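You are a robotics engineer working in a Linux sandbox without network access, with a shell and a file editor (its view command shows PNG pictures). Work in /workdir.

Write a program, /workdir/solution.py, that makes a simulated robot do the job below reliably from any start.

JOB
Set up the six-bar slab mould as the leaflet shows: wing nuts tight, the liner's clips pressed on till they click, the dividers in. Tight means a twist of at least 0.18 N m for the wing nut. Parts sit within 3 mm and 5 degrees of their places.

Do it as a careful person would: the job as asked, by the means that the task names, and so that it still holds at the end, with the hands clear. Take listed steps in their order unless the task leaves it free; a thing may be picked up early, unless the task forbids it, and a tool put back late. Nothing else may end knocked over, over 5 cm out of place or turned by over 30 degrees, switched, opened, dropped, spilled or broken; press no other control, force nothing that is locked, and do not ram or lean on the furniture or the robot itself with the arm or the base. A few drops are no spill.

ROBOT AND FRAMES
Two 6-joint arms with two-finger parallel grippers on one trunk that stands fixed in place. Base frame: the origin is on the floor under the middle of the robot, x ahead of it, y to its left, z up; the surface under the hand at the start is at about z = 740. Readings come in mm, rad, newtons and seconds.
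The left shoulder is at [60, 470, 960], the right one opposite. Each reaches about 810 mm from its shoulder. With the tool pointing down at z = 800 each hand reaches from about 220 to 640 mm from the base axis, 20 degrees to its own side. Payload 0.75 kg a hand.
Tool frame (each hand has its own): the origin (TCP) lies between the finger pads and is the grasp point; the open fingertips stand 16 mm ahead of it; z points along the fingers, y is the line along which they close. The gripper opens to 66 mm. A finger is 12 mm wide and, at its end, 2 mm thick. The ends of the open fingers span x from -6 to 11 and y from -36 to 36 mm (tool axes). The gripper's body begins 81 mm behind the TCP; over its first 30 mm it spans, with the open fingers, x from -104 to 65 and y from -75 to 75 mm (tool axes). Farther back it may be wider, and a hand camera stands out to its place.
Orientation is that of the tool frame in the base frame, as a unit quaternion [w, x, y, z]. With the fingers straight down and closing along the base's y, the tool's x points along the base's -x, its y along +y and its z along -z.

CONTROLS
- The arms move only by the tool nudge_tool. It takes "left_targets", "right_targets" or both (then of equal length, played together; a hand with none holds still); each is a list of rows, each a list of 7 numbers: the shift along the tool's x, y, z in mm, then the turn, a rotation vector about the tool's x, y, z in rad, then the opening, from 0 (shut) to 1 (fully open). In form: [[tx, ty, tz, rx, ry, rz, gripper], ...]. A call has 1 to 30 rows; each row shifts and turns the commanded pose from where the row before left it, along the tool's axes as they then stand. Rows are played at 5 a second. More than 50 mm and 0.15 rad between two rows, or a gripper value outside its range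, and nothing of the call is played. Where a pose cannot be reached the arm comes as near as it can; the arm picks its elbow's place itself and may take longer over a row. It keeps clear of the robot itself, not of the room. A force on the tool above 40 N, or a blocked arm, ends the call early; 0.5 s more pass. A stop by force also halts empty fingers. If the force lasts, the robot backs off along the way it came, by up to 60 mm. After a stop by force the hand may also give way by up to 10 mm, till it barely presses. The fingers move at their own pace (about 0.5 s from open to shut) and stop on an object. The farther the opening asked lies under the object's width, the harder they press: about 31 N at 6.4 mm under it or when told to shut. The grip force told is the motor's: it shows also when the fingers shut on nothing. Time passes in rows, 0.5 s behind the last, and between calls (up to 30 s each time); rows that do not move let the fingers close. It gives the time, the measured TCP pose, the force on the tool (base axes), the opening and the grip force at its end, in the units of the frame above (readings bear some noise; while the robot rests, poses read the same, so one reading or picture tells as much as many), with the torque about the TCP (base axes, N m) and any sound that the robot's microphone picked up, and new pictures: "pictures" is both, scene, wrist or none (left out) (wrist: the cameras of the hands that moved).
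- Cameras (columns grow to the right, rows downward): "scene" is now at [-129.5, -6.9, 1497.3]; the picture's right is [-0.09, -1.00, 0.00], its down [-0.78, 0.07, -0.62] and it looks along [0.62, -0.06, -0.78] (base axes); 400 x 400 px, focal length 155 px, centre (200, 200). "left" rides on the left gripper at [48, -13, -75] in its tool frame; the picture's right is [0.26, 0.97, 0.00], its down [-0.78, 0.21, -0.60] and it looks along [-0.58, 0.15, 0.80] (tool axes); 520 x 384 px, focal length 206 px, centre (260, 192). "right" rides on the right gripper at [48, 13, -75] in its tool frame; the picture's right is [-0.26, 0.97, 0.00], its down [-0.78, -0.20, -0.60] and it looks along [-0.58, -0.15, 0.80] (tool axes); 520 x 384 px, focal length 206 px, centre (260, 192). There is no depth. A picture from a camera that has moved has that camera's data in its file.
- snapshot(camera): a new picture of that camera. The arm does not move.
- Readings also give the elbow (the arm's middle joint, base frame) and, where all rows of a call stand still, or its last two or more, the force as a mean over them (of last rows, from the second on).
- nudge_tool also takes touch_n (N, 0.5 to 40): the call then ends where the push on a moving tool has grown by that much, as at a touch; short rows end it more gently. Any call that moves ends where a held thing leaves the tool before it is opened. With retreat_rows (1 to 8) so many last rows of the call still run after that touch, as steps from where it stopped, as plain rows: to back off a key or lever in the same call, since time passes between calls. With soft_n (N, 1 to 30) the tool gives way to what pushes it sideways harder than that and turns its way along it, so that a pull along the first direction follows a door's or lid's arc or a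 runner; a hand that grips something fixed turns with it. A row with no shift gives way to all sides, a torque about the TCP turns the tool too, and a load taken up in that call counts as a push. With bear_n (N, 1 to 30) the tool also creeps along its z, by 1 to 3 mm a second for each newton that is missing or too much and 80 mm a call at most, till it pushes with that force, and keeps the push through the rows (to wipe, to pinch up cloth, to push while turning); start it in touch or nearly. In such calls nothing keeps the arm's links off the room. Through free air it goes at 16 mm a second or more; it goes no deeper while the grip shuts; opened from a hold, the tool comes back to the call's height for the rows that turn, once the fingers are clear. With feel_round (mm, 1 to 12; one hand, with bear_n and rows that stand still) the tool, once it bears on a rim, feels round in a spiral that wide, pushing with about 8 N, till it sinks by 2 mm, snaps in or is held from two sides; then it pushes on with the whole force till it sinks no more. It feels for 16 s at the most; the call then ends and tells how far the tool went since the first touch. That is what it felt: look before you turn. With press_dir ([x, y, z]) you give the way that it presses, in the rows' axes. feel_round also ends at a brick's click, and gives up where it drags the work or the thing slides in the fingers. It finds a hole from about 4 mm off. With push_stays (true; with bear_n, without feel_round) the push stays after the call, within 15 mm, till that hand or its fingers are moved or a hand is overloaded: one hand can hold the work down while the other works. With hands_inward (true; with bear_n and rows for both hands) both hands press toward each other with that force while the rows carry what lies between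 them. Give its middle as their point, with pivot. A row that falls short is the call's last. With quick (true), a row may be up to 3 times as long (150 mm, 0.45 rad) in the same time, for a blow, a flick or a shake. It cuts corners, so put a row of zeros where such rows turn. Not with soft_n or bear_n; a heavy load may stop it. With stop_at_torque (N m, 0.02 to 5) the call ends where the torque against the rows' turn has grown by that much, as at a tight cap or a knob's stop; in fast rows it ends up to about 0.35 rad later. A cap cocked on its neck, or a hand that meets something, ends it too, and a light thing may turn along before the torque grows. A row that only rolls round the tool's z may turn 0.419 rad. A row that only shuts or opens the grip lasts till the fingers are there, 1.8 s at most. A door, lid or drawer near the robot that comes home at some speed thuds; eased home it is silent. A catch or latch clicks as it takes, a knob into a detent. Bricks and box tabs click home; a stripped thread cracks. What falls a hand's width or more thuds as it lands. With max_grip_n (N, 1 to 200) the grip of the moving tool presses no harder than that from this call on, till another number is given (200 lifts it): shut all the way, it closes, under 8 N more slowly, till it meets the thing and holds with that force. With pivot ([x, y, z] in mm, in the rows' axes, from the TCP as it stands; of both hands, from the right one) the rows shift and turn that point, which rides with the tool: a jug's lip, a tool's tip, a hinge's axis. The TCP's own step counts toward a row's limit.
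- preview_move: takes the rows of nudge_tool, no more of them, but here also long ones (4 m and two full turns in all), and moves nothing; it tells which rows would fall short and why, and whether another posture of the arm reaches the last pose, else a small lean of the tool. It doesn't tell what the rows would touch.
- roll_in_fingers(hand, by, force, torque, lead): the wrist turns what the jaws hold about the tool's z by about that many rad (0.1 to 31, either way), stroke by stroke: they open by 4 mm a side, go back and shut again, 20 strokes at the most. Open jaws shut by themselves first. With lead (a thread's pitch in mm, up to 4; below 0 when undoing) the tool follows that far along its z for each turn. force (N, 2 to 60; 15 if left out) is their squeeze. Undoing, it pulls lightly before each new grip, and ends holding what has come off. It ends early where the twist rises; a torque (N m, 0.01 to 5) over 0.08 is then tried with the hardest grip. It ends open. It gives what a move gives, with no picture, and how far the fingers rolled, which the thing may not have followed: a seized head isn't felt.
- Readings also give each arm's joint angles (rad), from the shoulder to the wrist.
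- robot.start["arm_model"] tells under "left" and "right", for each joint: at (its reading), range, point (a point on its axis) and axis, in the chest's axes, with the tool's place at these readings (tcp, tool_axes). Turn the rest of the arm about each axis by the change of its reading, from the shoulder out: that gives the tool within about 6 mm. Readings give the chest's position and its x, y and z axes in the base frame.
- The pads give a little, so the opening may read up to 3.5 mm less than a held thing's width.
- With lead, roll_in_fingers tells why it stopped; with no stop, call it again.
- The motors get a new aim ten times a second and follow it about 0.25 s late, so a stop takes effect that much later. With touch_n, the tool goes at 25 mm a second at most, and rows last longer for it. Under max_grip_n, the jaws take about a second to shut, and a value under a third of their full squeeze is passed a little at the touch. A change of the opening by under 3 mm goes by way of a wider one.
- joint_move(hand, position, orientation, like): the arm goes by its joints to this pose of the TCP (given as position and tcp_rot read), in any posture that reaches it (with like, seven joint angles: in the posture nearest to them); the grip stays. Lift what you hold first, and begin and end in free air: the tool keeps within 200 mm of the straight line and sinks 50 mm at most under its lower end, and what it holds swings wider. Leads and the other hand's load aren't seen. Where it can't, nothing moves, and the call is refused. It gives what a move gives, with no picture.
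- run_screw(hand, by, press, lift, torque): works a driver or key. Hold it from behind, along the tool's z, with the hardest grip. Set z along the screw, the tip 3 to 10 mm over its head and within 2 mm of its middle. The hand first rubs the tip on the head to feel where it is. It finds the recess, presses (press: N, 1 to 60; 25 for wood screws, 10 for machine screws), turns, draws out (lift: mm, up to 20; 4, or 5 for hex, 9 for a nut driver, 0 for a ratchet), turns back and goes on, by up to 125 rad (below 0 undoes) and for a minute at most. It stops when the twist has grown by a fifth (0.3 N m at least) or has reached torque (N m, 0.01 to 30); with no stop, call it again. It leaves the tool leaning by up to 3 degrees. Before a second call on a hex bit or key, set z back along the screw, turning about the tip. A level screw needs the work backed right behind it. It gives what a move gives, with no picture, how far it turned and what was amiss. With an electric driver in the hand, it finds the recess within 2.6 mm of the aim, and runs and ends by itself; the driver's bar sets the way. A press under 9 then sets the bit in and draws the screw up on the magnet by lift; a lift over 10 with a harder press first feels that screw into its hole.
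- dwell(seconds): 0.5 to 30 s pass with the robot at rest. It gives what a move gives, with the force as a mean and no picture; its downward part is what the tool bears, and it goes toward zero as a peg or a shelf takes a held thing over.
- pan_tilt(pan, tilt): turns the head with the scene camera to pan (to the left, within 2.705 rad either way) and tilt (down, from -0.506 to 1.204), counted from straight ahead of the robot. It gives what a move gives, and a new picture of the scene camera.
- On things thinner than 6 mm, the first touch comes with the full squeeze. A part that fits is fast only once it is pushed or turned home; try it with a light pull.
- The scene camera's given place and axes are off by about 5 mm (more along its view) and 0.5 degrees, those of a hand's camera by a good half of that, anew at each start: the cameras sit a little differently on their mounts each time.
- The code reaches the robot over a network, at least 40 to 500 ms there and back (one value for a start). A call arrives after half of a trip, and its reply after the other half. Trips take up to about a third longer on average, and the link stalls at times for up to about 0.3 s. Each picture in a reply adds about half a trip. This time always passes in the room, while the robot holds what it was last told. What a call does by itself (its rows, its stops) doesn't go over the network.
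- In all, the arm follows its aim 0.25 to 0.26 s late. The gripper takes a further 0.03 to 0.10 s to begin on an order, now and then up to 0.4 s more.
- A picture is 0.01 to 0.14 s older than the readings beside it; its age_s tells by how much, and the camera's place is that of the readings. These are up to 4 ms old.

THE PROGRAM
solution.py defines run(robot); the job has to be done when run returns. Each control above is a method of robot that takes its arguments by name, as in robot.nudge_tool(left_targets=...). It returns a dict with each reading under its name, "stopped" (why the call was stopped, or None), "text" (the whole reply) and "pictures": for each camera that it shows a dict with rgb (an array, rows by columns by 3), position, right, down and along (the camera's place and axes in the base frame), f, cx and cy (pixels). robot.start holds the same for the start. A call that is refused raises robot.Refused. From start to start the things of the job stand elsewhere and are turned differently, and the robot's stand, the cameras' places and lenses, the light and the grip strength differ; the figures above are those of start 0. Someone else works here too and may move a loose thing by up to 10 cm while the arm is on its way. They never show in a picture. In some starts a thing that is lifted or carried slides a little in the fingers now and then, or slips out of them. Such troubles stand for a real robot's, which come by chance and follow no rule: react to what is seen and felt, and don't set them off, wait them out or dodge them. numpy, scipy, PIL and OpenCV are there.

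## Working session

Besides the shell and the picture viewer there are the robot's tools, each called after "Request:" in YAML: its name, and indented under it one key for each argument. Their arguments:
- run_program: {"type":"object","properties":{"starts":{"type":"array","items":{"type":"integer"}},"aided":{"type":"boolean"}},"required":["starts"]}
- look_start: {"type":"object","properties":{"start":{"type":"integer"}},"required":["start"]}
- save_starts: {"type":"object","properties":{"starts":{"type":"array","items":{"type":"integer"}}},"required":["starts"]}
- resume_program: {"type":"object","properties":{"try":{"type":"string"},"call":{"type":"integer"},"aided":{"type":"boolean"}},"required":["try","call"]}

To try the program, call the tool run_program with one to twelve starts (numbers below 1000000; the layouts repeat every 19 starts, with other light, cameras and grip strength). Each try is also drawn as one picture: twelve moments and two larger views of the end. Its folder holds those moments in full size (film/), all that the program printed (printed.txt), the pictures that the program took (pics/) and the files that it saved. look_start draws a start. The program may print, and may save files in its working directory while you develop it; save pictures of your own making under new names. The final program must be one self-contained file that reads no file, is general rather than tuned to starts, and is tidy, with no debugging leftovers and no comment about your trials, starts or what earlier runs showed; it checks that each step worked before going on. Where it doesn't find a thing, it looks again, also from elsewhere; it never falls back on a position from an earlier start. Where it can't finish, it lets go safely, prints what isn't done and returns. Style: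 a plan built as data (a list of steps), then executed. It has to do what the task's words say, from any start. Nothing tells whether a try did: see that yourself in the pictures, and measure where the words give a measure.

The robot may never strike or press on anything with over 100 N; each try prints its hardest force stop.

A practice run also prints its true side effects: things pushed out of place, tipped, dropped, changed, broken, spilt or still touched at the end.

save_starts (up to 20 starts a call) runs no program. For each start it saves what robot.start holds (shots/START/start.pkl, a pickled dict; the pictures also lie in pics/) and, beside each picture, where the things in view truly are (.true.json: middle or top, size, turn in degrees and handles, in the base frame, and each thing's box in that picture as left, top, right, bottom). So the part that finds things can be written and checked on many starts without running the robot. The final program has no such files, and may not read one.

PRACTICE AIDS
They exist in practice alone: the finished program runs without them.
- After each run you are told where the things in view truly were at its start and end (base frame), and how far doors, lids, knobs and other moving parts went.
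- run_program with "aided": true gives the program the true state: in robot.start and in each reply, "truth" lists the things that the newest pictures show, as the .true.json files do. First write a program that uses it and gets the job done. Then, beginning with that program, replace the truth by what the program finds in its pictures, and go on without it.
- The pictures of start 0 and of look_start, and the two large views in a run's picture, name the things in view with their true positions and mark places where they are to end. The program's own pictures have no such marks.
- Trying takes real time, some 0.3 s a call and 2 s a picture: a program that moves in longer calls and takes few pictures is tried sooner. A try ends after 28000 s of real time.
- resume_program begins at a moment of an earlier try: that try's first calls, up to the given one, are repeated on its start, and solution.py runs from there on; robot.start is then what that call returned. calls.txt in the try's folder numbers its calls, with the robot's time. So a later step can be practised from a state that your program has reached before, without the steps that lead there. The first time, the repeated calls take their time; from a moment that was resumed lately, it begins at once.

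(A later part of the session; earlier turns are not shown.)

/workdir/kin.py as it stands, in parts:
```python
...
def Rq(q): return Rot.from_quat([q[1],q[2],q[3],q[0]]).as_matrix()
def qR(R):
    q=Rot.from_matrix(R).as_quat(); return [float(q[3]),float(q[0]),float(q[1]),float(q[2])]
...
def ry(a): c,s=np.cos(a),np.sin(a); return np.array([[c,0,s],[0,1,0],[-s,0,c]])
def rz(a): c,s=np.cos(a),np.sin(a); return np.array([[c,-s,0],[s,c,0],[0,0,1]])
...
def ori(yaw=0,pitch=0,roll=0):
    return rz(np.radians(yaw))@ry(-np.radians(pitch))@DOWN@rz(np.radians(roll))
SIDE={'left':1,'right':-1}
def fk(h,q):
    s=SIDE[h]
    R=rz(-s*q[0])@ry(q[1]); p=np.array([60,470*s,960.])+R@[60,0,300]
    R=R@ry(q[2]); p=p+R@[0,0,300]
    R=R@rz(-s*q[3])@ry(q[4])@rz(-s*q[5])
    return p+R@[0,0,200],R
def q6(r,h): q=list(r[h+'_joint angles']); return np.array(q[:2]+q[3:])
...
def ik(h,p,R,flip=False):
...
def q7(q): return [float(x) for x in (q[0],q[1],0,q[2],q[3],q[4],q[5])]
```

View /workdir/v/a.png

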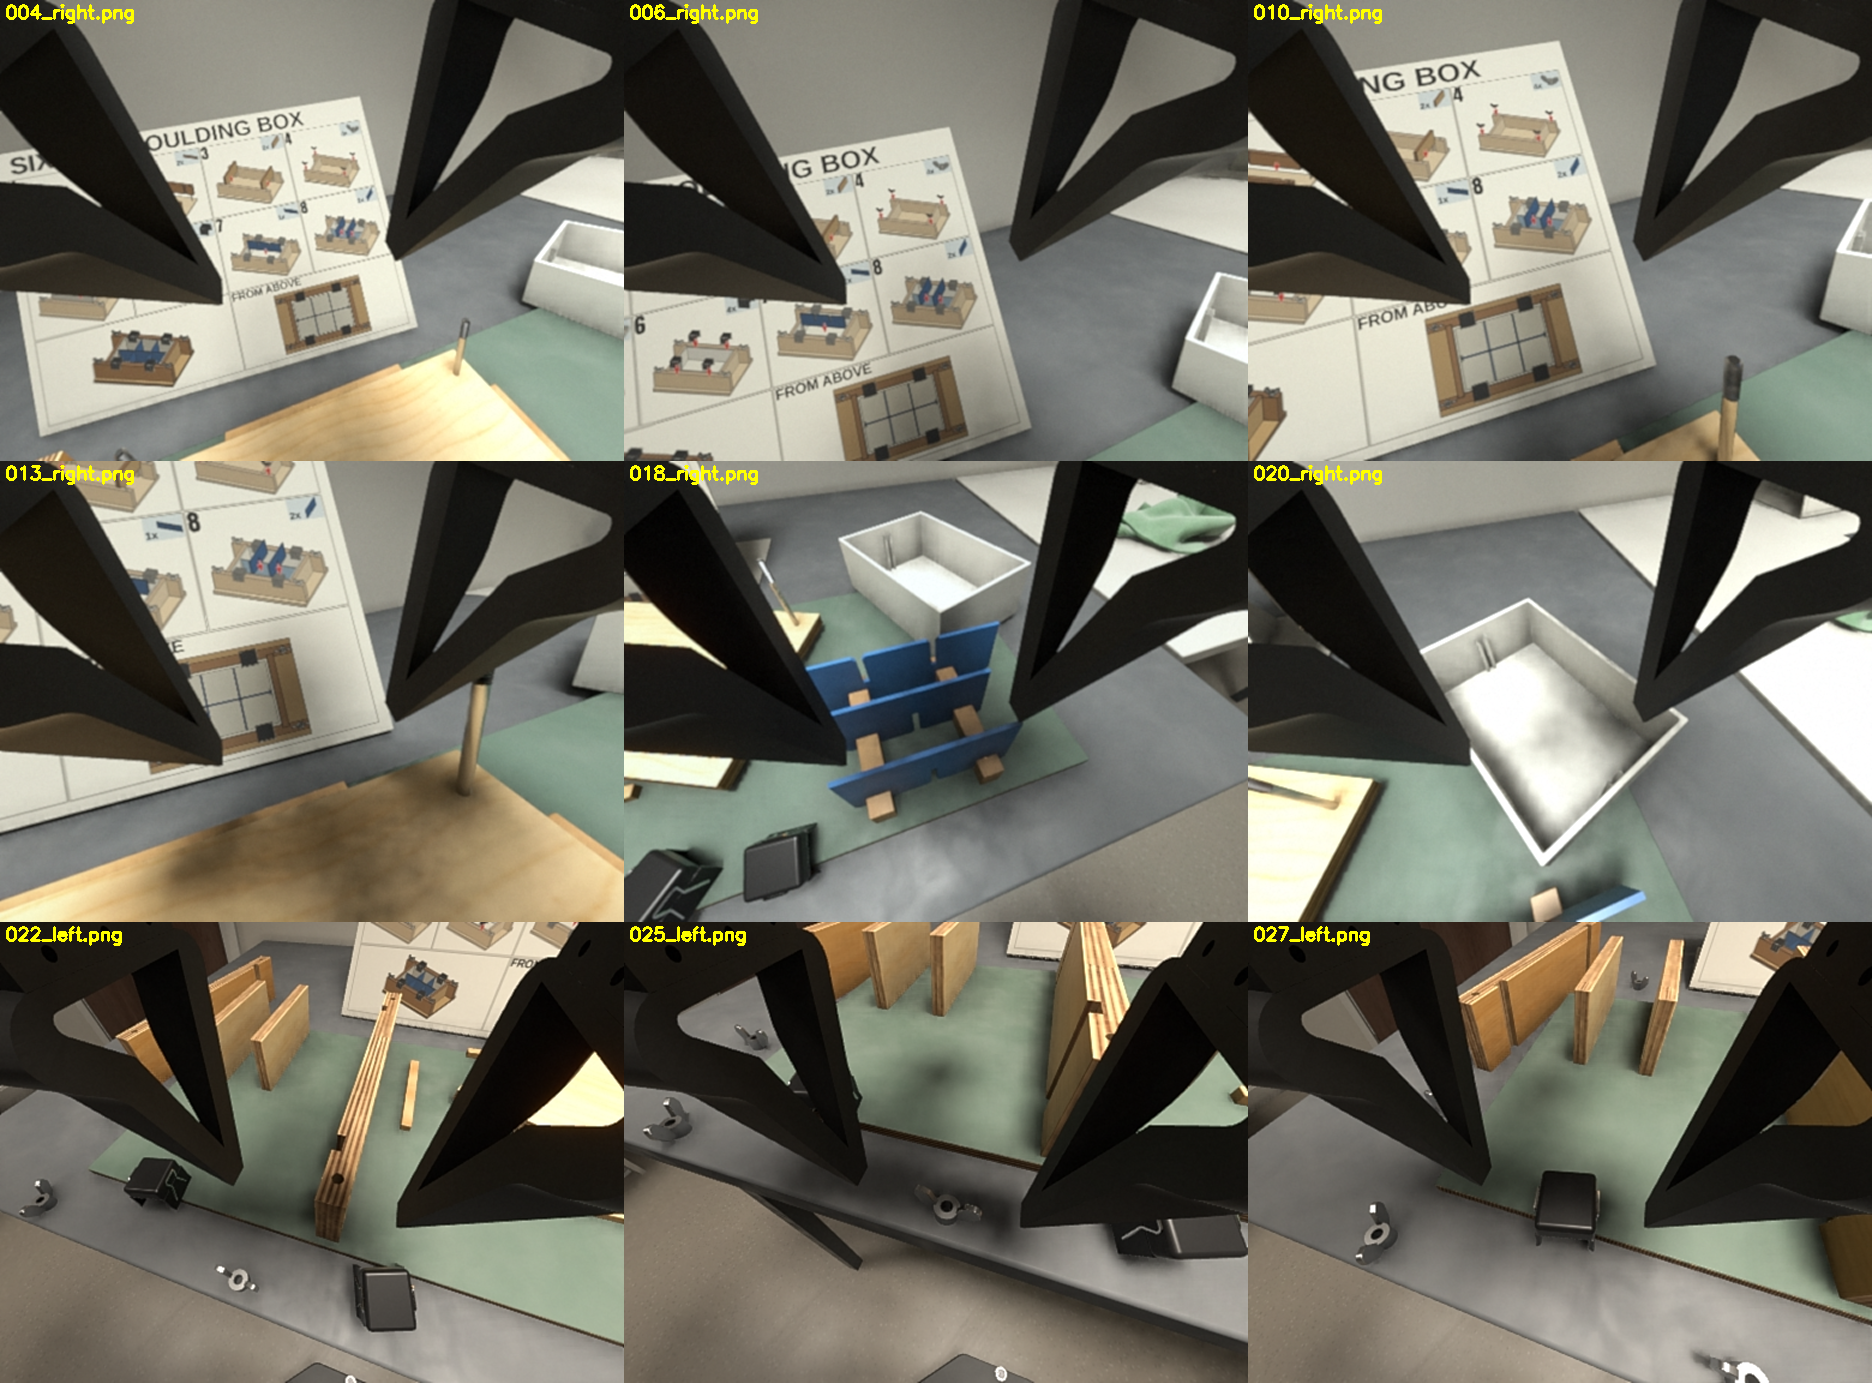

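```bash
cd /workdir; cat > solution.py <<'EOF'
import sys; sys.path.insert(0,'/workdir')
import numpy as np, pickle, time
from kin import *
def run(robot):
    rng=np.random.default_rng(1); log=[]
    def rec(kind,qc,r): log.append((kind,{h:q.copy() for h,q in qc.items()},{k:v for k,v in r.items() if k not in('pictures','truth')}))
    qc={}
    for p,yaw,pitch,roll in(((400,330,950),0,0,0),((560,200,930),-30,35,60),((330,150,930),-20,10,-90),((600,130,950),-20,85,90)):
        for h in('left','right'):
            s=SIDE[h]; P=np.array(p,float)*[1,s,1]; R=ori(yaw*s,pitch,roll*s); qc[h]=ik(h,P,R)
            r=robot.joint_move(hand=h,position=list(P),orientation=qR(R),like=q7(qc[h]))
            if len(qc)==2: rec('jm',qc,r)
        q0={h:q.copy() for h,q in qc.items()}
        for i in range(22):
            a={}; n=(1,1,3)[i%3]; sc=(.03,.012)[i%2]
            for h in qc:
                d=rng.uniform(-1,1,6)*sc-(qc[h]-q0[h])*.3; rows=[]
                for k in range(n):
                    pa,Ra=fk(h,qc[h]+d*k/n); pb,Rb=fk(h,qc[h]+d*(k+1)/n)
                    rows.append([*map(float,Ra.T@(pb-pa)),*map(float,Rot.from_matrix(Ra.T@Rb).as_rotvec()),1])
                qc[h]=qc[h]+d; a[h+'_targets']=rows
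            rec('n%d'%n,qc,robot.nudge_tool(**a))
            if i%7==6:
                rec('dw',qc,robot.dwell(seconds=.5)); rec('dw',qc,robot.dwell(seconds=3))
    pickle.dump(log,open('log.pkl','wb'))
    print(log[3][2]['text'])
EOF
```

```text
(no output)
```

Request:
run_program:
  starts: [0,1,2]
  aided: true

```text
start 0: the program ran to its end; ended at 174 s after 120 calls; force stops 0; side effects: none; picture: runs/006_start0/film.png
truly, at the start (base frame, mm): long wall middle [482.0, 115.0, 780.0], turned 0.0 degrees; end wall middle [552.0, 230.0, 780.0], turned 0.0 degrees; long wall middle [603.0, 361.0, 771.0], turned 172.0 degrees; end wall middle [552.0, 290.0, 780.0], turned 0.0 degrees; small liner middle [584.0, -451.0, 780.0], turned -159.0 degrees; long divider middle [447.0, -380.0, 780.0], turned -90.0 degrees; short divider middle [402.0, -380.0, 780.0], turned -90.0 degrees; short divider middle [357.0, -380.0, 780.0], turned -90.0 degrees; wing nut middle [295.0, 356.0, 749.0], turned 29.0 degrees; wing nut middle [399.0, 381.0, 749.0], turned -94.0 degrees; wing nut middle [292.0, 166.0, 749.0], turned -96.0 degrees; liner clip middle [335.0, 257.0, 763.0], turned -168.0 degrees; liner clip middle [312.0, 72.0, 759.0], turned 20.0 degrees; liner clip middle [339.0, -275.0, 759.0], turned 85.0 degrees; liner clip middle [346.0, -212.0, 763.0], turned 142.0 degrees; slab mould board middle [482.0, -80.0, 755.0], turned -90.0 degrees
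truly, at the end (base frame, mm): long wall middle [482.0, 115.0, 780.0], turned 0.0 degrees; end wall middle [552.0, 230.0, 780.0], turned 0.0 degrees; long wall middle [603.0, 361.0, 771.0], turned 172.0 degrees; end wall middle [552.0, 290.0, 780.0], turned 0.0 degrees; small liner middle [584.0, -451.0, 780.0], turned -159.0 degrees; long divider middle [447.0, -380.0, 780.0], turned -90.0 degrees; short divider middle [402.0, -380.0, 780.0], turned -90.0 degrees; short divider middle [357.0, -380.0, 780.0], turned -90.0 degrees; wing nut middle [295.0, 356.0, 749.0], turned 29.0 degrees; wing nut middle [399.0, 381.0, 749.0], turned -94.0 degrees; wing nut middle [292.0, 166.0, 749.0], turned -96.0 degrees; liner clip middle [335.0, 257.0, 763.0], turned -168.0 degrees; liner clip middle [312.0, 72.0, 759.0], turned 20.0 degrees; liner clip middle [339.0, -275.0, 759.0], turned 85.0 degrees; liner clip middle [346.0, -212.0, 763.0], turned 142.0 degrees; mould base middle [522.0, -80.0, 791.0], turned -90.0 degrees
time: 6.3
left_position: [403.0, 319.8, 937.5]
left_tcp_rot: [-0.002, 0.0, 1.0, 0.0]
left_force: [0.0, 1.4, 0.4]
left_ft_torque: [0.0, 0.1, -0.1]
left_grip_width: 66.0
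left_grip_force: 0.0
left_joint angles: [0.412, 0.127, 0.0, 1.829, 0.002, 1.189, 0.41]
left_elbow: [149.0, 430.9, 1250.2]
right_position: [392.1, -329.7, 946.8]
right_tcp_rot: [-0.011, 0.008, 1.0, -0.007]
right_force: [3.0, 2.4, -0.9]
right_ft_torque: [-0.02, -0.08, 0.08]
right_grip_width: 66.0
right_grip_force: 0.1
right_joint angles: [0.401, 0.087, 0.0, 1.848, -0.003, 1.232, 0.417]
right_elbow: [139.1, -437.2, 1254.0]
left joints allow a turn about the tool's z of: [3.491, -2.618]
right joints allow a turn about the tool's z of: [2.618, -3.491]
chest position: [0.2, 0.1, 959.9]
chest axes: [[1.0, 0.0, 0.0], [0.0, 1.0, 0.0], [0.0, 0.0, 1.0]]
head pan, tilt: [-0.089, 0.899]

start 1: the program ran to its end; ended at 188 s after 120 calls; force stops 0; side effects: none; picture: runs/006_start1/film.png
truly, at the start (base frame, mm): long wall middle [532.0, 165.0, 780.0], turned 0.0 degrees; end wall middle [602.0, 280.0, 780.0], turned 0.0 degrees; long wall middle [625.0, 209.0, 780.0], turned -2.0 degrees; end wall middle [602.0, 340.0, 780.0], turned 0.0 degrees; small liner middle [671.0, -388.0, 780.0], turned 113.0 degrees; long divider middle [497.0, -330.0, 780.0], turned -90.0 degrees; short divider middle [452.0, -330.0, 780.0], turned -90.0 degrees; short divider middle [407.0, -330.0, 780.0], turned -90.0 degrees; wing nut middle [345.0, 127.0, 749.0], turned 58.0 degrees; wing nut middle [498.0, 433.0, 749.0], turned -60.0 degrees; wing nut middle [345.0, 64.0, 749.0], turned 151.0 degrees; wing nut middle [442.0, 439.0, 749.0], turned 131.0 degrees; liner clip middle [364.0, 302.0, 759.0], turned -127.0 degrees; liner clip middle [387.0, 17.0, 759.0], turned -77.0 degrees; liner clip middle [379.0, -175.0, 759.0], turned -51.0 degrees; liner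 clip middle [535.0, -356.0, 763.0], turned -70.0 degrees
truly, at the end (base frame, mm): long wall middle [532.0, 165.0, 780.0], turned 0.0 degrees; end wall middle [602.0, 280.0, 780.0], turned 0.0 degrees; long wall middle [625.0, 209.0, 780.0], turned -2.0 degrees; end wall middle [602.0, 340.0, 780.0], turned 0.0 degrees; small liner middle [671.0, -388.0, 780.0], turned 113.0 degrees; long divider middle [497.0, -330.0, 780.0], turned -90.0 degrees; short divider middle [452.0, -330.0, 780.0], turned -90.0 degrees; short divider middle [407.0, -330.0, 780.0], turned -90.0 degrees; wing nut middle [498.0, 433.0, 749.0], turned -60.0 degrees; wing nut middle [442.0, 439.0, 749.0], turned 131.0 degrees; liner clip middle [364.0, 302.0, 759.0], turned -127.0 degrees; liner clip middle [387.0, 17.0, 759.0], turned -77.0 degrees; liner clip middle [379.0, -175.0, 759.0], turned -51.0 degrees; mould base middle [572.0, -30.0, 791.0], turned -90.0 degrees; slab mould board middle [532.0, -30.0, 755.0], turned -90.0 degrees; leaflet middle [812.0, -41.0, 873.0], turned -88.0 degrees
time: 6.6
left_position: [402.3, 321.0, 936.6]
left_tcp_rot: [-0.004, 0.001, 1.0, 0.0]
left_force: [-3.4, 0.8, 0.7]
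left_ft_torque: [-0.02, 0.06, -0.03]
left_grip_width: 66.0
left_grip_force: 0.1
left_joint angles: [0.408, 0.129, 0.0, 1.831, 0.003, 1.192, 0.405]
left_elbow: [149.0, 431.1, 1250.0]
right_position: [392.4, -329.8, 947.5]
right_tcp_rot: [-0.01, 0.008, 1.0, -0.006]
right_force: [4.9, 3.2, -0.5]
right_ft_torque: [0.01, -0.06, 0.06]
right_grip_width: 66.0
right_grip_force: 0.0
right_joint angles: [0.401, 0.087, 0.0, 1.848, -0.003, 1.232, 0.419]
right_elbow: [138.0, -437.1, 1253.8]
left joints allow a turn about the tool's z of: [3.316, -2.618]
right joints allow a turn about the tool's z of: [2.618, -3.491]
chest position: [-0.1, -0.1, 960.0]
chest axes: [[1.0, 0.0, 0.0], [0.0, 1.0, 0.0], [0.0, 0.0, 1.0]]
head pan, tilt: [-0.058, 0.998]

start 2: the program ran to its end; ended at 185 s after 120 calls; force stops 0; side effects: none; picture: runs/006_start2/film.png
truly, at the start (base frame, mm): long wall middle [482.0, 215.0, 780.0], turned 0.0 degrees; end wall middle [552.0, 330.0, 780.0], turned 0.0 degrees; long wall middle [539.0, 500.0, 771.0], turned 165.0 degrees; end wall middle [552.0, 390.0, 780.0], turned 0.0 degrees; small liner middle [578.0, -376.0, 780.0], turned 119.0 degrees; long divider middle [447.0, -280.0, 780.0], turned -90.0 degrees; short divider middle [402.0, -280.0, 780.0], turned -90.0 degrees; short divider middle [357.0, -280.0, 780.0], turned -90.0 degrees; wing nut middle [356.0, 63.0, 758.0], turned 91.0 degrees; wing nut middle [304.0, 227.0, 749.0], turned -3.0 degrees; wing nut middle [631.0, 265.0, 758.0], turned 90.0 degrees; wing nut middle [357.0, 487.0, 749.0], turned -127.0 degrees; liner clip middle [352.0, 367.0, 763.0], turned 148.0 degrees; liner clip middle [303.0, -133.0, 754.0], turned -62.0 degrees; liner clip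 middle [596.0, -177.0, 763.0], turned -36.0 degrees; liner clip middle [295.0, -221.0, 754.0], turned 85.0 degrees
truly, at the end (base frame, mm): long wall middle [482.0, 215.0, 780.0], turned 0.0 degrees; end wall middle [552.0, 330.0, 780.0], turned 0.0 degrees; long wall middle [539.0, 500.0, 771.0], turned 165.0 degrees; end wall middle [552.0, 390.0, 780.0], turned 0.0 degrees; small liner middle [578.0, -376.0, 780.0], turned 119.0 degrees; long divider middle [447.0, -280.0, 780.0], turned -90.0 degrees; short divider middle [402.0, -280.0, 780.0], turned -90.0 degrees; short divider middle [357.0, -280.0, 780.0], turned -90.0 degrees; wing nut middle [356.0, 63.0, 758.0], turned 91.0 degrees; wing nut middle [304.0, 227.0, 749.0], turned -3.0 degrees; wing nut middle [631.0, 265.0, 758.0], turned 90.0 degrees; wing nut middle [357.0, 487.0, 749.0], turned -127.0 degrees; liner clip middle [352.0, 367.0, 763.0], turned 148.0 degrees; liner clip middle [303.0, -133.0, 754.0], turned -62.0 degrees; liner clip middle [295.0, -221.0, 754.0], turned 85.0 degrees; mould base middle [522.0, 20.0, 791.0], turned -90.0 degrees
time: 6.8
left_position: [404.1, 320.0, 938.1]
left_tcp_rot: [0.0, 0.002, 1.0, 0.001]
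left_force: [-0.3, 0.7, 1.5]
left_ft_torque: [-0.02, 0.01, -0.06]
left_grip_width: 66.0
left_grip_force: 0.1
left_joint angles: [0.412, 0.127, 0.0, 1.826, -0.002, 1.189, 0.408]
left_elbow: [149.1, 431.0, 1250.1]
right_position: [392.8, -329.4, 949.0]
right_tcp_rot: [-0.009, 0.008, 1.0, -0.004]
right_force: [4.2, 2.4, -0.2]
right_ft_torque: [0.0, -0.08, 0.09]
right_grip_width: 66.0
right_grip_force: 0.0
right_joint angles: [0.4, 0.084, 0.0, 1.845, -0.002, 1.232, 0.415]
right_elbow: [138.0, -437.0, 1254.1]
left joints allow a turn about the tool's z of: [3.316, -2.618]
right joints allow a turn about the tool's z of: [2.618, -3.491]
chest position: [-0.2, -0.3, 960.1]
chest axes: [[1.0, 0.0, 0.0], [0.0, 1.0, 0.0], [0.0, 0.0, 1.0]]
head pan, tilt: [0.024, 0.935]
```

```bash
ls /workdir/runs
```

```text
002_start1
003_start0
004_start0
005_start0
006_start0
006_start1
006_start2
```

```bash
cd /workdir; ls -l --time-style=full-iso runs/006_start*/log.pkl | awk '{print $7,$9}'; cat > t9.py <<'EOF'
import pickle,numpy as np
from kin import *
from scipy.optimize import least_squares
np.set_printoptions(precision=1,suppress=True,linewidth=200)
def frames(h,q):
    s=SIDE[h]; R=rz(-s*q[0]); p=np.array([60,470*s,960.]); F=[(p,np.array([0,0,-s]))]; F.append((p,R[:,1])); R=R@ry(q[1]); p1=p+R@[60,0,300]
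    F.append((p1,R[:,1])); R=R@ry(q[2]); p2=p1+R@[0,0,300]; F.append((p2,-s*R[:,2])); R=R@rz(-s*q[3]); F.append((p2,R[:,1])); R=R@ry(q[4]); F.append((p2,-s*R[:,2])); R=R@rz(-s*q[5])
    return F,p,p1,p2,R
def jacob(h,q):
    F,p,p1,p2,R=frames(h,q); t=p2+200*R[:,2]
    return np.array([np.r_[np.cross(a,t-o),a] for o,a in F]).T
if __name__=='__main__':
  L=pickle.load(open('runs/006_start0/log.pkl','rb'))
  for h in('left',):
    prev=None
    for k,qc,r in L[:45]:
        q=q6(r,h); qi=ik(h,r[h+'_position'],Rq(r[h+'_tcp_rot'])); J=jacob(h,q); w=np.r_[np.array(r.get(h+'_mean force',r[h+'_force']))/1000,r[h+'_ft_torque']]
        if prev is not None: print(k,'%.1f'%r['time'],'dc',(qc[h]-prev[0])*1e3,'dq',(qi-prev[1])*1e3,'e',(qc[h]-qi)*1e3,'tau',J.T@w*10)
        prev=(qc[h],qi)
  print(L[5][2])
EOF
python3 t9.py
```

```text
00:26:55.795272255 runs/006_start0/log.pkl
00:27:01.910007758 runs/006_start1/log.pkl
00:27:00.564703156 runs/006_start2/log.pkl
n1 4.1 dc [  0.7  27.  -21.4  26.9 -11.3  -4.6] dq [ 0.6  7.7 -5.9 19.8 -9.4 -0.6] e [ -3.4  -3.6 -18.8   7.1  -1.5  -5.6] tau [ 0.2  4.  20.2 -0.  11.4  0.2]
n1 5.0 dc [-4.3 -1.2  1.7 -9.2 -5.4 -0.9] dq [ -6.3   2.7  -2.5   4.2  -5.9 -11.9] e [ -1.4  -7.5 -14.6  -6.3  -0.9   5.4] tau [ 1.4  2.7 11.8  0.8  7.4  0.5]
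n3 6.3 dc [ 28.8   5.7   8.4 -18.7 -15.4  29.9] dq [ 23.4   4.3  -0.2 -22.3 -12.9  31.6] e [ 3.9 -6.  -6.  -2.7 -3.4  3.7] tau [-3.8 -0.5  1.6 -2.4  2.  -1. ]
n1 7.2 dc [-18.6  -8.8   2.4 -10.2  13.    1.2] dq [ -7.4  -0.2   0.7 -11.3  10.5   0.7] e [ -7.3 -14.7  -4.3  -1.6  -0.9   4.1] tau [ 2.2 -0.2 -9.8  1.5 -7.   0.1]
n1 8.1 dc [-23.1  12.3  13.7  20.6 -12.8  10.5] dq [-25.5   3.1   8.1  18.   -7.5   7.8] e [-4.9 -5.4  1.2  1.  -6.2  6.8] tau [ 2.9 -7.8 -9.1  0.5 -1.3 -0.7]
n3 9.4 dc [ -0.5 -22.4   2.1   2.5  17.6 -16. ] dq [-0.8 -1.5  1.5  0.9 12.6 -9. ] e [ -4.6 -26.3   1.8   2.6  -1.2  -0.2] tau [  0.3   1.7 -16.8   0.5 -12.8   0.3]
n1 10.3 dc [ 28.8  -8.5   3.3 -32.1  14.7  19.2] dq [ 16.1 -10.9   6.8 -23.9   7.2   8.9] e [  8.1 -23.9  -1.7  -5.6   6.3  10. ] tau [  0.8  -1.3 -17.    0.1 -11.4  -0.4]
dw 11.6 dc [0. 0. 0. 0. 0. 0.] dq [ 0.5 -0.5  0.4 -1.9  0.9  1.2] e [  7.6 -23.4  -2.1  -3.7   5.4   8.9] tau [ -1.2  -1.4 -18.   -0.5 -12.3  -0.1]
dw 15.3 dc [0. 0. 0. 0. 0. 0.] dq [ 0.2 -1.2  1.7  0.9  1.4 -0.2] e [  7.5 -22.1  -3.8  -4.5   4.    9.1] tau [ -1.4  -0.8 -15.9  -0.3 -11.1   0.3]
n1 16.2 dc [  4.4 -11.8   4.8  -2.   -3.1 -16.1] dq [ 6.7 -9.5  0.  -6.3  5.6 -1.1] e [  5.2 -24.4   1.   -0.2  -4.7  -5.9] tau [  1.1  -0.2 -17.6   0.8 -11.2   0.6]
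n3 17.6 dc [-28.5  10.2 -11.7  20.2  10.  -11. ] dq [-14.4  -0.    1.2  14.4   5.8  -9.6] e [ -9.  -14.2 -11.9   5.5  -0.5  -7.4] tau [0.4 4.6 4.7 0.3 0.3 0.3]
n1 18.5 dc [15.6 -7.  -6.8 -9.6 -8.   2.7] dq [ 0.7 -2.7  0.5 -3.3 -5.2  1.8] e [  6.  -18.4 -19.2  -0.8  -3.3  -6.5] tau [-1.1 11.2 10.5 -0.4  1.4 -0.2]
n1 19.4 dc [  4.2  21.7  14.7  -4.6  -2.9 -12.3] dq [  2.4   5.5  -0.8  -3.4  -1.4 -14.3] e [ 7.7 -2.3 -3.8 -2.  -4.8 -4.6] tau [-4.6 -4.8 -0.5 -1.6  2.5  0.6]
n3 20.7 dc [ 9.1  1.4  3.7 11.1  3.4  9.3] dq [ 5.9  1.2  4.4  8.8 -6.9 -3.2] e [10.8 -2.2 -4.6  0.3  5.5  8. ] tau [ 0.9 -8.7 -8.4  0.1 -1.3  0.1]
n1 21.9 dc [ -4.6  11.5 -16.7  17.7   1.6 -24.6] dq [  1.6  10.9  -1.5  13.9   6.7 -13.5] e [  4.6  -1.6 -19.8   4.    0.4  -3.1] tau [-0.4  5.8 20.4 -0.2 10.1  0.6]
n1 22.9 dc [-11.1 -11.7  -5.8   4.4  -3.1  15.3] dq [ -4.3   3.4 -10.8   7.1   2.6   3.2] e [ -2.2 -16.6 -14.9   1.4  -5.3   8.9] tau [ 3.4  6.4  9.7  0.8  3.7 -0.8]
dw 24.1 dc [0. 0. 0. 0. 0. 0.] dq [-1.3  0.1 -0.9  1.9  0.  -2. ] e [ -0.9 -16.8 -14.   -0.5  -5.3  10.9] tau [ 1.9  5.8  8.7 -0.1  3.4 -0.8]
dw 27.8 dc [0. 0. 0. 0. 0. 0.] dq [-0.5 -0.3 -1.8  1.2 -0.5  1.1] e [ -0.4 -16.4 -12.2  -1.7  -4.8   9.8] tau [ 2.   5.   7.6  0.2  3.  -0.6]
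n3 29.1 dc [-18.2  23.7  17.8 -13.5   9.   -7.9] dq [-14.3  14.4   7.3 -13.8   0.7   0.7] e [-4.3 -7.1 -1.6 -1.4  3.4  1.3] tau [ 3.7 -9.3 -8.5  2.1 -1.5  0.2]
n1 30.0 dc [ 11.2 -14.1 -10.    8.7 -13.8  -3.1] dq [-0.6 -0.5  1.1  4.3 -6.6 -2.3] e [  7.5 -20.7 -12.8   3.   -3.7   0.5] tau [1.3 5.5 9.7 0.6 4.2 0.3]
n1 30.9 dc [ -6.4   7.2 -28.4  -6.8  -5.8   1.2] dq [  0.8   0.6 -21.   -1.1  -9.3   1.2] e [  0.3 -14.2 -20.1  -2.7  -0.2   0.5] tau [ 0.7  8.8 12.   0.7  4.4  0.4]
n3 32.2 dc [12.4 -5.  11.  -6.7 10.4 -3.8] dq [ 6.2 -0.  -1.6 -5.5 10.1 -1.8] e [  6.6 -19.2  -7.6  -3.9   0.1  -1.5] tau [-2.4  0.5  0.1 -0.4 -1.   0.4]
n1 33.3 dc [-27.9 -27.9  15.7   4.6 -20.   30.5] dq [-16.1 -20.    7.8   0.8 -18.3  23.6] e [ -5.3 -27.1   0.3   0.   -1.5   5.3] tau [  1.7  -2.9 -19.4   0.5 -11.2  -0.6]
n1 34.2 dc [-2.5 -8.5 -6.9 -0.1  5.3  5.2] dq [-0.7 -7.5 -0.7  0.4  3.8  9.2] e [ -7.1 -28.1  -5.9  -0.4   0.    1.2] tau [ 1.5  4.3 -6.3  0.6 -7.3 -0.4]
n3 35.5 dc [-13.8  -6.6 -21.8   5.   -9.5 -21.5] dq [-15.8  -5.6 -12.4   4.1  -4.9 -17.2] e [ -5.1 -29.2 -15.2   0.5  -4.5  -3. ] tau [ 0.1  8.9  5.7 -0.1 -0.7  0.2]
dw 36.7 dc [0. 0. 0. 0. 0. 0.] dq [-0.9 -1.8 -1.1  0.5 -1.5 -3. ] e [ -4.2 -27.3 -14.2   0.   -2.9   0. ] tau [ 2.1 11.   9.8  1.4  0.6  0.6]
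dw 40.4 dc [0. 0. 0. 0. 0. 0.] dq [-0.2 -1.2 -1.9 -1.6 -0.6  0.4] e [ -4.  -26.1 -12.3   1.6  -2.3  -0.3] tau [1.5 9.7 7.9 0.7 0.2 0.2]
n1 41.3 dc [ 11.6   8.2   0.9  -5.2  -3.8 -10.9] dq [ 0.1  0.4 -1.5 -0.2 -5.2 -7.9] e [  7.5 -18.3  -9.9  -3.4  -0.9  -3.4] tau [-0.2  0.9 -3.3  0.5 -2.2  0.3]
jm 43.2 dc [  130.    335.3  -257.5    35.3  -624.5 -1491.4] dq [  132.3   325.   -250.2    36.   -615.9 -1494.1] e [  5.2  -8.  -17.2  -4.1  -9.5  -0.7] tau [-1.1  2.8 18.8 -0.4 11.5  0.1]
jm 45.2 dc [0. 0. 0. 0. 0. 0.] dq [ 1.1  0.1 -0.5 -4.1 -2.5  5.3] e [  4.1  -8.1 -16.7  -0.1  -7.   -6. ] tau [-1.6  2.9 17.2 -0.1 10.4  0.3]
n1 46.1 dc [ 19.6 -26.3 -24.4  27.8  15.2  -9.7] dq [ 16.5  -4.  -18.1  25.2  13.1 -17.5] e [  7.2 -30.4 -23.    2.6  -4.9   1.7] tau [ 4.4 14.6  7.8  0.2  1.3 -0.2]
n1 47.0 dc [  4.4  10.8  -1.9 -17.6  -5.4  -6.9] dq [  3.1  -2.3  -3.9 -14.6  -5.9  -2. ] e [  8.4 -17.3 -20.9  -0.4  -4.3  -3.1] tau [-7.  13.  15.9 -1.   7.3  0.5]
n3 48.5 dc [  3.   16.2 -12.3 -31.6 -29.   32.8] dq [  3.3   5.1  -8.8 -22.  -35.8  15.9] e [  8.2  -6.2 -24.4 -10.    2.4  13.8] tau [-1.9  1.1 16.6 -1.  10.2 -0.7]
n1 49.5 dc [-13.4   1.   13.    6.4   3.9  -3.1] dq [-2.1  2.  -4.5 -3.2  4.8  7.6] e [-3.2 -7.2 -6.9 -0.5  1.6  3.1] tau [ 0.3 -7.8 -7.9  0.4 -3.1  0.4]
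n1 50.4 dc [  3.2 -15.5   1.6  31.3  13.5   1.1] dq [ 0.3  0.7 -0.1 30.1 13.4 -0.5] e [ -0.4 -23.4  -5.1   0.7   1.8   4.8] tau [  2.9  -1.7 -13.9   0.6  -8.7  -0.2]
n3 51.7 dc [ -8.2  -6.5  10.6 -15.8  -9.8 -14.4] dq [ -5.2   0.1   6.2  -8.1  -1.  -13.1] e [ -3.4 -29.9  -0.7  -6.9  -7.1   3.6] tau [  7.2  -1.2 -17.7   1.5  -9.6   0. ]
n1 52.6 dc [ 12.2 -16.3  22.4  19.7 -15.9   7.6] dq [  1.3 -10.   17.6   5.6 -12.   10.4] e [  7.5 -36.3   4.1   7.2 -10.9   0.8] tau [ -0.6   4.8 -15.6  -1.   -9.7  -0.8]
dw 53.8 dc [0. 0. 0. 0. 0. 0.] dq [ 1.   0.3  0.7  4.1 -0.4 -4.8] e [  6.5 -36.6   3.3   3.1 -10.5   5.6] tau [ -2.3   3.4 -15.9  -1.4  -9.7  -1.1]
dw 57.5 dc [0. 0. 0. 0. 0. 0.] dq [ 0.6 -2.5  2.9 -0.2 -2.7  2.1] e [  6.  -34.1   0.4   3.3  -7.8   3.5] tau [ -2.    3.1 -15.2  -1.5  -9.2  -1.3]
n1 58.4 dc [-13.1  17.7  -8.    3.8   8.6  -7. ] dq [-1.1  0.4 -1.3  6.9  5.2  0.3] e [ -6.  -16.8  -6.3   0.2  -4.4  -3.8] tau [ 4.4 -4.2 -3.1  0.5 -1.3 -0.2]
n3 59.8 dc [ 17.7 -21.2  19.4  11.5  31.1   9.7] dq [ 4.2 -1.8 12.7 12.5 25.4  3.7] e [  7.4 -36.3   0.4  -0.8   1.3   2.2] tau [ -2.3   3.8 -15.4  -0.2 -10.6   0.2]
n1 60.8 dc [-14.7   8.5  -5.1 -12.4 -12.7   8.1] dq [-1.5 -0.3  0.7 -8.8 -6.7  2.7] e [ -5.8 -27.4  -5.4  -4.4  -4.8   7.6] tau [ 1.9  1.3 -9.6  0.2 -5.4 -0.3]
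n1 61.7 dc [-21.3   8.1 -11.4  -0.1 -14.8 -29.5] dq [-23.5   0.3  -1.5  -2.4 -18.1 -19.5] e [ -3.6 -19.6 -15.4  -2.2  -1.6  -2.5] tau [-1.6  0.5 -0.4  0.7  0.   0.9]
n3 63.0 dc [ 10.8   6.3  -6.6 -12.   15.3  14.4] dq [  0.9  -1.3   1.8 -13.    7.7   8.6] e [  6.2 -12.1 -23.7  -1.2   6.1   3.4] tau [-6.1  8.3 19.6 -1.4  9.4  0. ]
{'stopped': None, 'text': "time: 8.1\nleft_position: [404.1, 331.3, 934.0]\nleft_tcp_rot: [-0.01, -0.022, 1.0, 0.0]\nleft_force: [0.9, -1.0, 2.3]\nleft_ft_torque: [0.08, 0.08, -0.07]\nleft_grip_width: 66.0\nleft_grip_force: 0.2\nleft_joint angles: [0.379, 0.129, 0.0, 1.838, 0.009, 1.192, 0.419]\nleft_elbow: [150.8, 434.0, 1250.0]\nright_position: [384.7, -335.8, 948.1]\nright_tcp_rot: [-0.022, 0.02, 1.0, -0.001]\nright_force: [4.9, 1.3, -0.3]\nright_ft_torque: [0.03, -0.07, -0.03]\nright_grip_width: 66.0\nright_grip_force: 0.0\nright_joint angles: [0.382, 0.068, 0.0, 1.869, 0.017, 1.246, 0.415]\nright_elbow: [133.9, -439.9, 1255.1]\nleft joints allow a turn about the tool's z of: [3.491, -2.618]\nright joints allow a turn about the tool's z of: [2.618, -3.316]\nchest position: [0.2, 0.1, 959.9]\nchest axes: [[1.0, 0.0, 0.0], [0.0, 1.0, 0.0], [0.0, 0.0, 1.0]]\nhead pan, tilt: [-0.089, 0.899]", 'time': 8.1, 'left_position': [404.1, 331.3, 934.0], 'left_tcp_rot': [-0.01, -0.022, 1.0, 0.0], 'left_force': [0.9, -1.0, 2.3], 'left_ft_torque': [0.08, 0.08, -0.07], 'left_grip_width': 66.0, 'left_grip_force': 0.2, 'left_joint angles': [0.379, 0.129, 0.0, 1.838, 0.009, 1.192, 0.419], 'left_elbow': [150.8, 434.0, 1250.0], 'right_position': [384.7, -335.8, 948.1], 'right_tcp_rot': [-0.022, 0.02, 1.0, -0.001], 'right_force': [4.9, 1.3, -0.3], 'right_ft_torque': [0.03, -0.07, -0.03], 'right_grip_width': 66.0, 'right_grip_force': 0.0, 'right_joint angles': [0.382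, 0.068, 0.0, 1.869, 0.017, 1.246, 0.415], 'right_elbow': [133.9, -439.9, 1255.1], "left joints allow a turn about the tool's z of": [3.491, -2.618], "right joints allow a turn about the tool's z of": [2.618, -3.316], 'chest position': [0.2, 0.1, 959.9], 'chest axes': [[1.0, 0.0, 0.0], [0.0, 1.0, 0.0], [0.0, 0.0, 1.0]], 'head pan, tilt': [-0.089, 0.899]}
```

```bash
cd /workdir; cat > t10.py <<'EOF'
from t9 import *
def est(h,r):
    q0=q6(r,h); q=q0.copy(); Rm=Rq(r[h+'_tcp_rot'])
    p,R=fk(h,q); J=jacob(h,q); W=1/np.r_[[.15]*3,[.002]*3]
    e=np.r_[np.array(r[h+'_position'])-p,Rot.from_matrix(Rm@R.T).as_rotvec()]
    A=np.vstack([J*W[:,None],np.eye(6)/.0005]); d=np.linalg.lstsq(A,np.r_[e*W,np.zeros(6)],rcond=None)[0]
    return q+d,d,e-J@d,e
def gfeat(h,q):
    F,p,p1,p2,R=frames(h,q); ms=[(1,p+(p1-p)*.7),(2,p1+(p2-p1)*.65),(5,p2+R@[0,0,90]),(5,p2+R@[0,0,90]+R@[10,0,0])]
    G=np.array([[np.cross(c-F[j][0],[0,0,-9.81e-3])@F[j][1] if k>=j else 0 for k,c in ms] for j in range(6)]); G[:,3]-=G[:,2]; return G
if __name__=='__main__':
  np.set_printoptions(precision=2)
  for st in range(3):
    L=pickle.load(open('runs/006_start%d/log.pkl'%st,'rb'))
    for h in('left','right'):
        E=[est(h,r) for k,qc,r in L]; Q=np.array([e[0] for e in E]); C=np.array([qc[h] for k,qc,r in L]); G=np.array([gfeat(h,q) for q in Q])
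        if st==0: print('resid',np.std([e[1] for e in E],0)*1e3,np.std([e[2] for e in E],0)*[1,1,1,1e3,1e3,1e3],'raw',np.std([e[3] for e in E],0)*[1,1,1,1e3,1e3,1e3])
        dq=np.diff(Q,axis=0,prepend=Q[:1]); K=np.array([k for k,_,_ in L]); g=G@[.8,.75,.9,-.7]
        for j in range(6):
            m=(np.abs(dq[:,j])>.003)&(K!='dw')&(K!='jm'); s=np.sign(dq[m,j]); y=(C-Q)[m,j]*1e3
            A=np.c_[s,dq[m,j]*10,g[m,j],s*np.abs(g[m,j])] if j in(1,2,4) else np.c_[s,dq[m,j]*10,g[m,j]] if j==3 else np.c_[s,dq[m,j]*10]
            x=np.linalg.lstsq(A,y,rcond=None)[0]; st_=(np.abs(dq[:,j])<.002)&(K!='dw')&(K!='jm')
            i=np.nonzero(K=='dw')[0]
            print(st,h,j,m.sum(),x,'rms %.2f'%(y-A@x).std(),'g %.1f..%.1f'%(g[:,j].min(),g[:,j].max()),'creep %.2f %.2f'%(np.abs(dq[i[::2],j]).mean()*1e3,np.abs(dq[i[1::2],j]).mean()*1e3))
EOF
python3 t10.py
```

```text
resid [0.42 0.39 0.41 0.16 0.27 0.05] [0.13 0.11 0.08 0.97 1.02 1.1 ] raw [0.26 0.33 0.37 1.24 1.31 1.21]
0 left 0 44 [ 6.25 -5.75] rms 1.94 g 0.0..0.0 creep 0.49 0.36
0 left 1 30 [ 4.9   3.51 -2.7   0.99] rms 2.04 g 5.8..8.7 creep 0.57 0.89
0 left 2 43 [-8.75  3.44 -1.99  4.19] rms 4.08 g 3.6..4.3 creep 1.15 2.06
0 left 3 71 [ 0.49  9.96 -4.98] rms 3.65 g -0.1..0.1 creep 1.44 0.13
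0 left 4 69 [ 2.09 -6.06 -6.21  0.43] rms 3.42 g -0.7..0.5 creep 1.24 0.60
0 left 5 66 [ 2.74 -2.45] rms 4.41 g -0.1..0.0 creep 0.79 0.04
resid [0.47 0.41 0.4  0.16 0.27 0.06] [0.13 0.11 0.08 0.98 0.94 1.12] raw [0.3  0.32 0.37 1.23 1.19 1.39]
0 right 0 42 [  6.35 -13.63] rms 1.58 g 0.0..0.0 creep 0.16 0.34
0 right 1 26 [ 0.18 -7.32 -2.59  1.83] rms 2.12 g 5.6..8.8 creep 0.64 0.76
0 right 2 43 [15.63  7.32 -2.33 -2.3 ] rms 3.05 g 3.7..4.2 creep 0.72 1.27
0 right 3 65 [  1.2   -0.05 -19.24] rms 4.24 g -0.1..0.1 creep 0.87 0.15
0 right 4 62 [ 2.46 -0.94 -7.94 -0.68] rms 3.38 g -0.7..0.5 creep 1.03 0.30
0 right 5 62 [1.89 5.85] rms 4.42 g -0.1..0.0 creep 1.07 0.02
1 left 0 47 [ 6.05 -5.98] rms 1.57 g 0.0..0.0 creep 1.17 0.52
1 left 1 33 [ 4.47  2.3  -2.71  0.86] rms 2.04 g 5.8..8.7 creep 0.39 0.97
1 left 2 48 [17.36  5.83 -2.06 -2.9 ] rms 3.67 g 3.6..4.3 creep 1.17 1.74
1 left 3 66 [  2.87 -12.53 -24.96] rms 4.38 g -0.1..0.1 creep 1.98 0.21
1 left 4 64 [ 0.95 12.01 -6.28 -1.92] rms 3.83 g -0.7..0.5 creep 0.36 0.41
1 left 5 53 [1.72 7.27] rms 5.16 g -0.1..0.0 creep 0.70 0.26
1 right 0 44 [  7.27 -15.01] rms 1.45 g 0.0..0.0 creep 0.21 0.29
1 right 1 31 [ 1.52  8.6  -2.65  1.23] rms 2.80 g 5.6..8.8 creep 0.45 0.86
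1 right 2 39 [18.47  6.66 -1.95 -3.09] rms 3.18 g 3.7..4.2 creep 0.41 1.10
1 right 3 65 [  0.78   2.7  -21.42] rms 4.42 g -0.1..0.1 creep 0.67 0.10
1 right 4 63 [ 2.14  1.55 -8.55 -0.31] rms 3.27 g -0.7..0.5 creep 0.55 0.39
1 right 5 61 [3.1  0.38] rms 5.04 g -0.1..0.0 creep 0.94 0.19
2 left 0 46 [ 4.98 -1.68] rms 1.62 g 0.0..0.0 creep 0.34 0.54
2 left 1 26 [ 7.15 -3.4  -2.77  0.72] rms 2.04 g 5.8..8.7 creep 0.77 0.97
2 left 2 47 [12.67  3.88 -2.   -1.84] rms 3.53 g 3.6..4.3 creep 0.98 1.25
2 left 3 67 [  0.69   4.89 -16.64] rms 4.21 g -0.1..0.1 creep 0.63 0.31
2 left 4 55 [ 1.6  -0.72 -6.4   0.41] rms 3.66 g -0.7..0.5 creep 1.19 0.59
2 left 5 50 [4.13 4.7 ] rms 4.24 g -0.1..0.0 creep 0.60 0.36
2 right 0 44 [  5.93 -11.4 ] rms 1.33 g 0.0..0.0 creep 0.17 0.25
2 right 1 27 [ 5.4  -4.31 -2.64  1.07] rms 1.57 g 5.6..8.8 creep 0.58 0.76
2 right 2 47 [19.72 10.23 -2.04 -3.38] rms 2.31 g 3.7..4.2 creep 0.82 1.25
2 right 3 63 [  1.41  -0.   -17.67] rms 3.63 g -0.1..0.1 creep 1.32 0.37
2 right 4 65 [ 1.52  3.56 -7.06 -1.  ] rms 3.11 g -0.7..0.5 creep 0.52 0.36
2 right 5 51 [ 1.57 16.21] rms 3.98 g -0.1..0.0 creep 0.79 0.05
```

```bash
cd /workdir; cat > solution.py <<'EOF'
import sys; sys.path.insert(0,'/workdir')
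import numpy as np, pickle, time
from kin import *
def run(robot):
    log=[]; qc={}
    def rec(kind,r): log.append((kind,{h:q.copy() for h,q in qc.items()},{k:v for k,v in r.items() if k not in('pictures','truth')}))
    def jm(h):
        P,R=fk(h,qc[h]); return robot.joint_move(hand=h,position=list(P),orientation=qR(R),like=q7(qc[h]))
    def nud(d,n=1,z=0,**kw):
        a={}
        for h in qc:
            rows=[]
            for k in range(n):
                pa,Ra=fk(h,qc[h]+d*k/n); pb,Rb=fk(h,qc[h]+d*(k+1)/n)
                rows.append([*map(float,Ra.T@(pb-pa)),*map(float,Rot.from_matrix(Ra.T@Rb).as_rotvec()),1])
            qc[h]=qc[h]+d; a[h+'_targets']=rows+[[0,0,0,0,0,0,1]]*z
        return robot.nudge_tool(**a,**kw)
    for h in('left','right'):
        s=SIDE[h]; qc[h]=ik(h,np.array([520,200.*s,930]),ori(-30*s,25,60*s)); r=jm(h)
    rec('jm',r); one=np.ones(6)
    rec('big',nud(one*.04))
    for i in range(5): rec('zero',nud(one*0))
    for i in range(10): rec('s1',nud(one*.002))
    for i in range(10): rec('s1z',nud(one*.002,1,2))
    for i in range(10): rec('b1',nud(one*-.01))
    for i in range(10): rec('b1z',nud(one*.01,1,2))
    for i in range(8): rec('b4',nud(one*-.01,4))
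    for i in range(10):
        qc['left']=qc['left']+.006; rec('jm',jm('left'))
    pickle.dump(log,open('log.pkl','wb'))
EOF
cat > t11.py <<'EOF'
from t10 import *
import sys
L=pickle.load(open(sys.argv[1]+'/log.pkl','rb')); h='left'; prev=None
for k,qc,r in L:
    q=est(h,r)[0]
    if prev is not None: print('%4s'%k,'%.1f'%r['time'],'dc %5.1f'%((qc[h]-prev[0])[0]*1e3),'dq',*['%5.1f'%x for x in(q-prev[1])*1e3],'| e',*['%5.1f'%x for x in (qc[h]-q)*1e3])
    prev=(qc[h],q)
EOF
```

```text
(no output)
```

Request:
run_program:
  starts: [0]
  aided: true

```text
start 0: the program crashed; ended at 5 s after 3 calls; force stops 0; side effects: none; picture: runs/007_start0/film.png
truly, at the start (base frame, mm): long wall middle [482.0, 115.0, 780.0], turned 0.0 degrees; end wall middle [552.0, 230.0, 780.0], turned 0.0 degrees; long wall middle [603.0, 361.0, 771.0], turned 172.0 degrees; end wall middle [552.0, 290.0, 780.0], turned 0.0 degrees; small liner middle [584.0, -451.0, 780.0], turned -159.0 degrees; long divider middle [447.0, -380.0, 780.0], turned -90.0 degrees; short divider middle [402.0, -380.0, 780.0], turned -90.0 degrees; short divider middle [357.0, -380.0, 780.0], turned -90.0 degrees; wing nut middle [295.0, 356.0, 749.0], turned 29.0 degrees; wing nut middle [399.0, 381.0, 749.0], turned -94.0 degrees; wing nut middle [292.0, 166.0, 749.0], turned -96.0 degrees; liner clip middle [335.0, 257.0, 763.0], turned -168.0 degrees; liner clip middle [312.0, 72.0, 759.0], turned 20.0 degrees; liner clip middle [339.0, -275.0, 759.0], turned 85.0 degrees; liner clip middle [346.0, -212.0, 763.0], turned 142.0 degrees; slab mould board middle [482.0, -80.0, 755.0], turned -90.0 degrees
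truly, at the end (base frame, mm): long wall middle [482.0, 115.0, 780.0], turned 0.0 degrees; end wall middle [552.0, 230.0, 780.0], turned 0.0 degrees; long wall middle [603.0, 361.0, 771.0], turned 172.0 degrees; end wall middle [552.0, 290.0, 780.0], turned 0.0 degrees; small liner middle [584.0, -451.0, 780.0], turned -159.0 degrees; long divider middle [447.0, -380.0, 780.0], turned -90.0 degrees; short divider middle [402.0, -380.0, 780.0], turned -90.0 degrees; short divider middle [357.0, -380.0, 780.0], turned -90.0 degrees; wing nut middle [295.0, 356.0, 749.0], turned 29.0 degrees; wing nut middle [399.0, 381.0, 749.0], turned -94.0 degrees; wing nut middle [292.0, 166.0, 749.0], turned -96.0 degrees; liner clip middle [335.0, 257.0, 763.0], turned -168.0 degrees; liner clip middle [312.0, 72.0, 759.0], turned 20.0 degrees; liner clip middle [339.0, -275.0, 759.0], turned 85.0 degrees; liner clip middle [346.0, -212.0, 763.0], turned 142.0 degrees; mould base middle [522.0, -80.0, 791.0], turned -90.0 degrees
Traceback (most recent call last):
  File "solution.py", line 21, in run
    rec('big',nud(one*.04))
              ~~~^^^^^^^^^
  File "solution.py", line 17, in nud
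    return robot.nudge_tool(**a,**kw)
           ~~~~~~~~~~~~~~~~^^^^^^^^^^
Refused: row 1 steps farther than a row can; nothing moved
```

```bash
cd /workdir; python3 t11.py runs/007_start0
```

```text
Traceback (most recent call last):
  File "/workdir/t11.py", line 3, in <module>
    L=pickle.load(open(sys.argv[1]+'/log.pkl','rb')); h='left'; prev=None
                  ~~~~^^^^^^^^^^^^^^^^^^^^^^^^^^^^^
FileNotFoundError: [Errno 2] No such file or directory: 'runs/007_start0/log.pkl'
```

```bash
cd /workdir; sed -i "s/nud(one\*.04))/nud(one*.04,2))/" solution.py
```

```text
(no output)
```

Request:
run_program:
  starts: [0]
  aided: true

```text
start 0: the program ran to its end; ended at 77 s after 66 calls; force stops 0; side effects: none; picture: runs/008_start0/film.png
truly, at the start (base frame, mm): long wall middle [482.0, 115.0, 780.0], turned 0.0 degrees; end wall middle [552.0, 230.0, 780.0], turned 0.0 degrees; long wall middle [603.0, 361.0, 771.0], turned 172.0 degrees; end wall middle [552.0, 290.0, 780.0], turned 0.0 degrees; small liner middle [584.0, -451.0, 780.0], turned -159.0 degrees; long divider middle [447.0, -380.0, 780.0], turned -90.0 degrees; short divider middle [402.0, -380.0, 780.0], turned -90.0 degrees; short divider middle [357.0, -380.0, 780.0], turned -90.0 degrees; wing nut middle [295.0, 356.0, 749.0], turned 29.0 degrees; wing nut middle [399.0, 381.0, 749.0], turned -94.0 degrees; wing nut middle [292.0, 166.0, 749.0], turned -96.0 degrees; liner clip middle [335.0, 257.0, 763.0], turned -168.0 degrees; liner clip middle [312.0, 72.0, 759.0], turned 20.0 degrees; liner clip middle [339.0, -275.0, 759.0], turned 85.0 degrees; liner clip middle [346.0, -212.0, 763.0], turned 142.0 degrees; slab mould board middle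 [482.0, -80.0, 755.0], turned -90.0 degrees
truly, at the end (base frame, mm): long wall middle [482.0, 115.0, 780.0], turned 0.0 degrees; end wall middle [552.0, 230.0, 780.0], turned 0.0 degrees; long wall middle [603.0, 361.0, 771.0], turned 172.0 degrees; end wall middle [552.0, 290.0, 780.0], turned 0.0 degrees; small liner middle [584.0, -451.0, 780.0], turned -159.0 degrees; long divider middle [447.0, -380.0, 780.0], turned -90.0 degrees; short divider middle [402.0, -380.0, 780.0], turned -90.0 degrees; short divider middle [357.0, -380.0, 780.0], turned -90.0 degrees; wing nut middle [295.0, 356.0, 749.0], turned 29.0 degrees; wing nut middle [399.0, 381.0, 749.0], turned -94.0 degrees; wing nut middle [292.0, 166.0, 749.0], turned -96.0 degrees; liner clip middle [335.0, 257.0, 763.0], turned -168.0 degrees; liner clip middle [312.0, 72.0, 759.0], turned 20.0 degrees; liner clip middle [339.0, -275.0, 759.0], turned 85.0 degrees; liner clip middle [346.0, -212.0, 763.0], turned 142.0 degrees; mould base middle [522.0, -80.0, 791.0], turned -90.0 degrees
```

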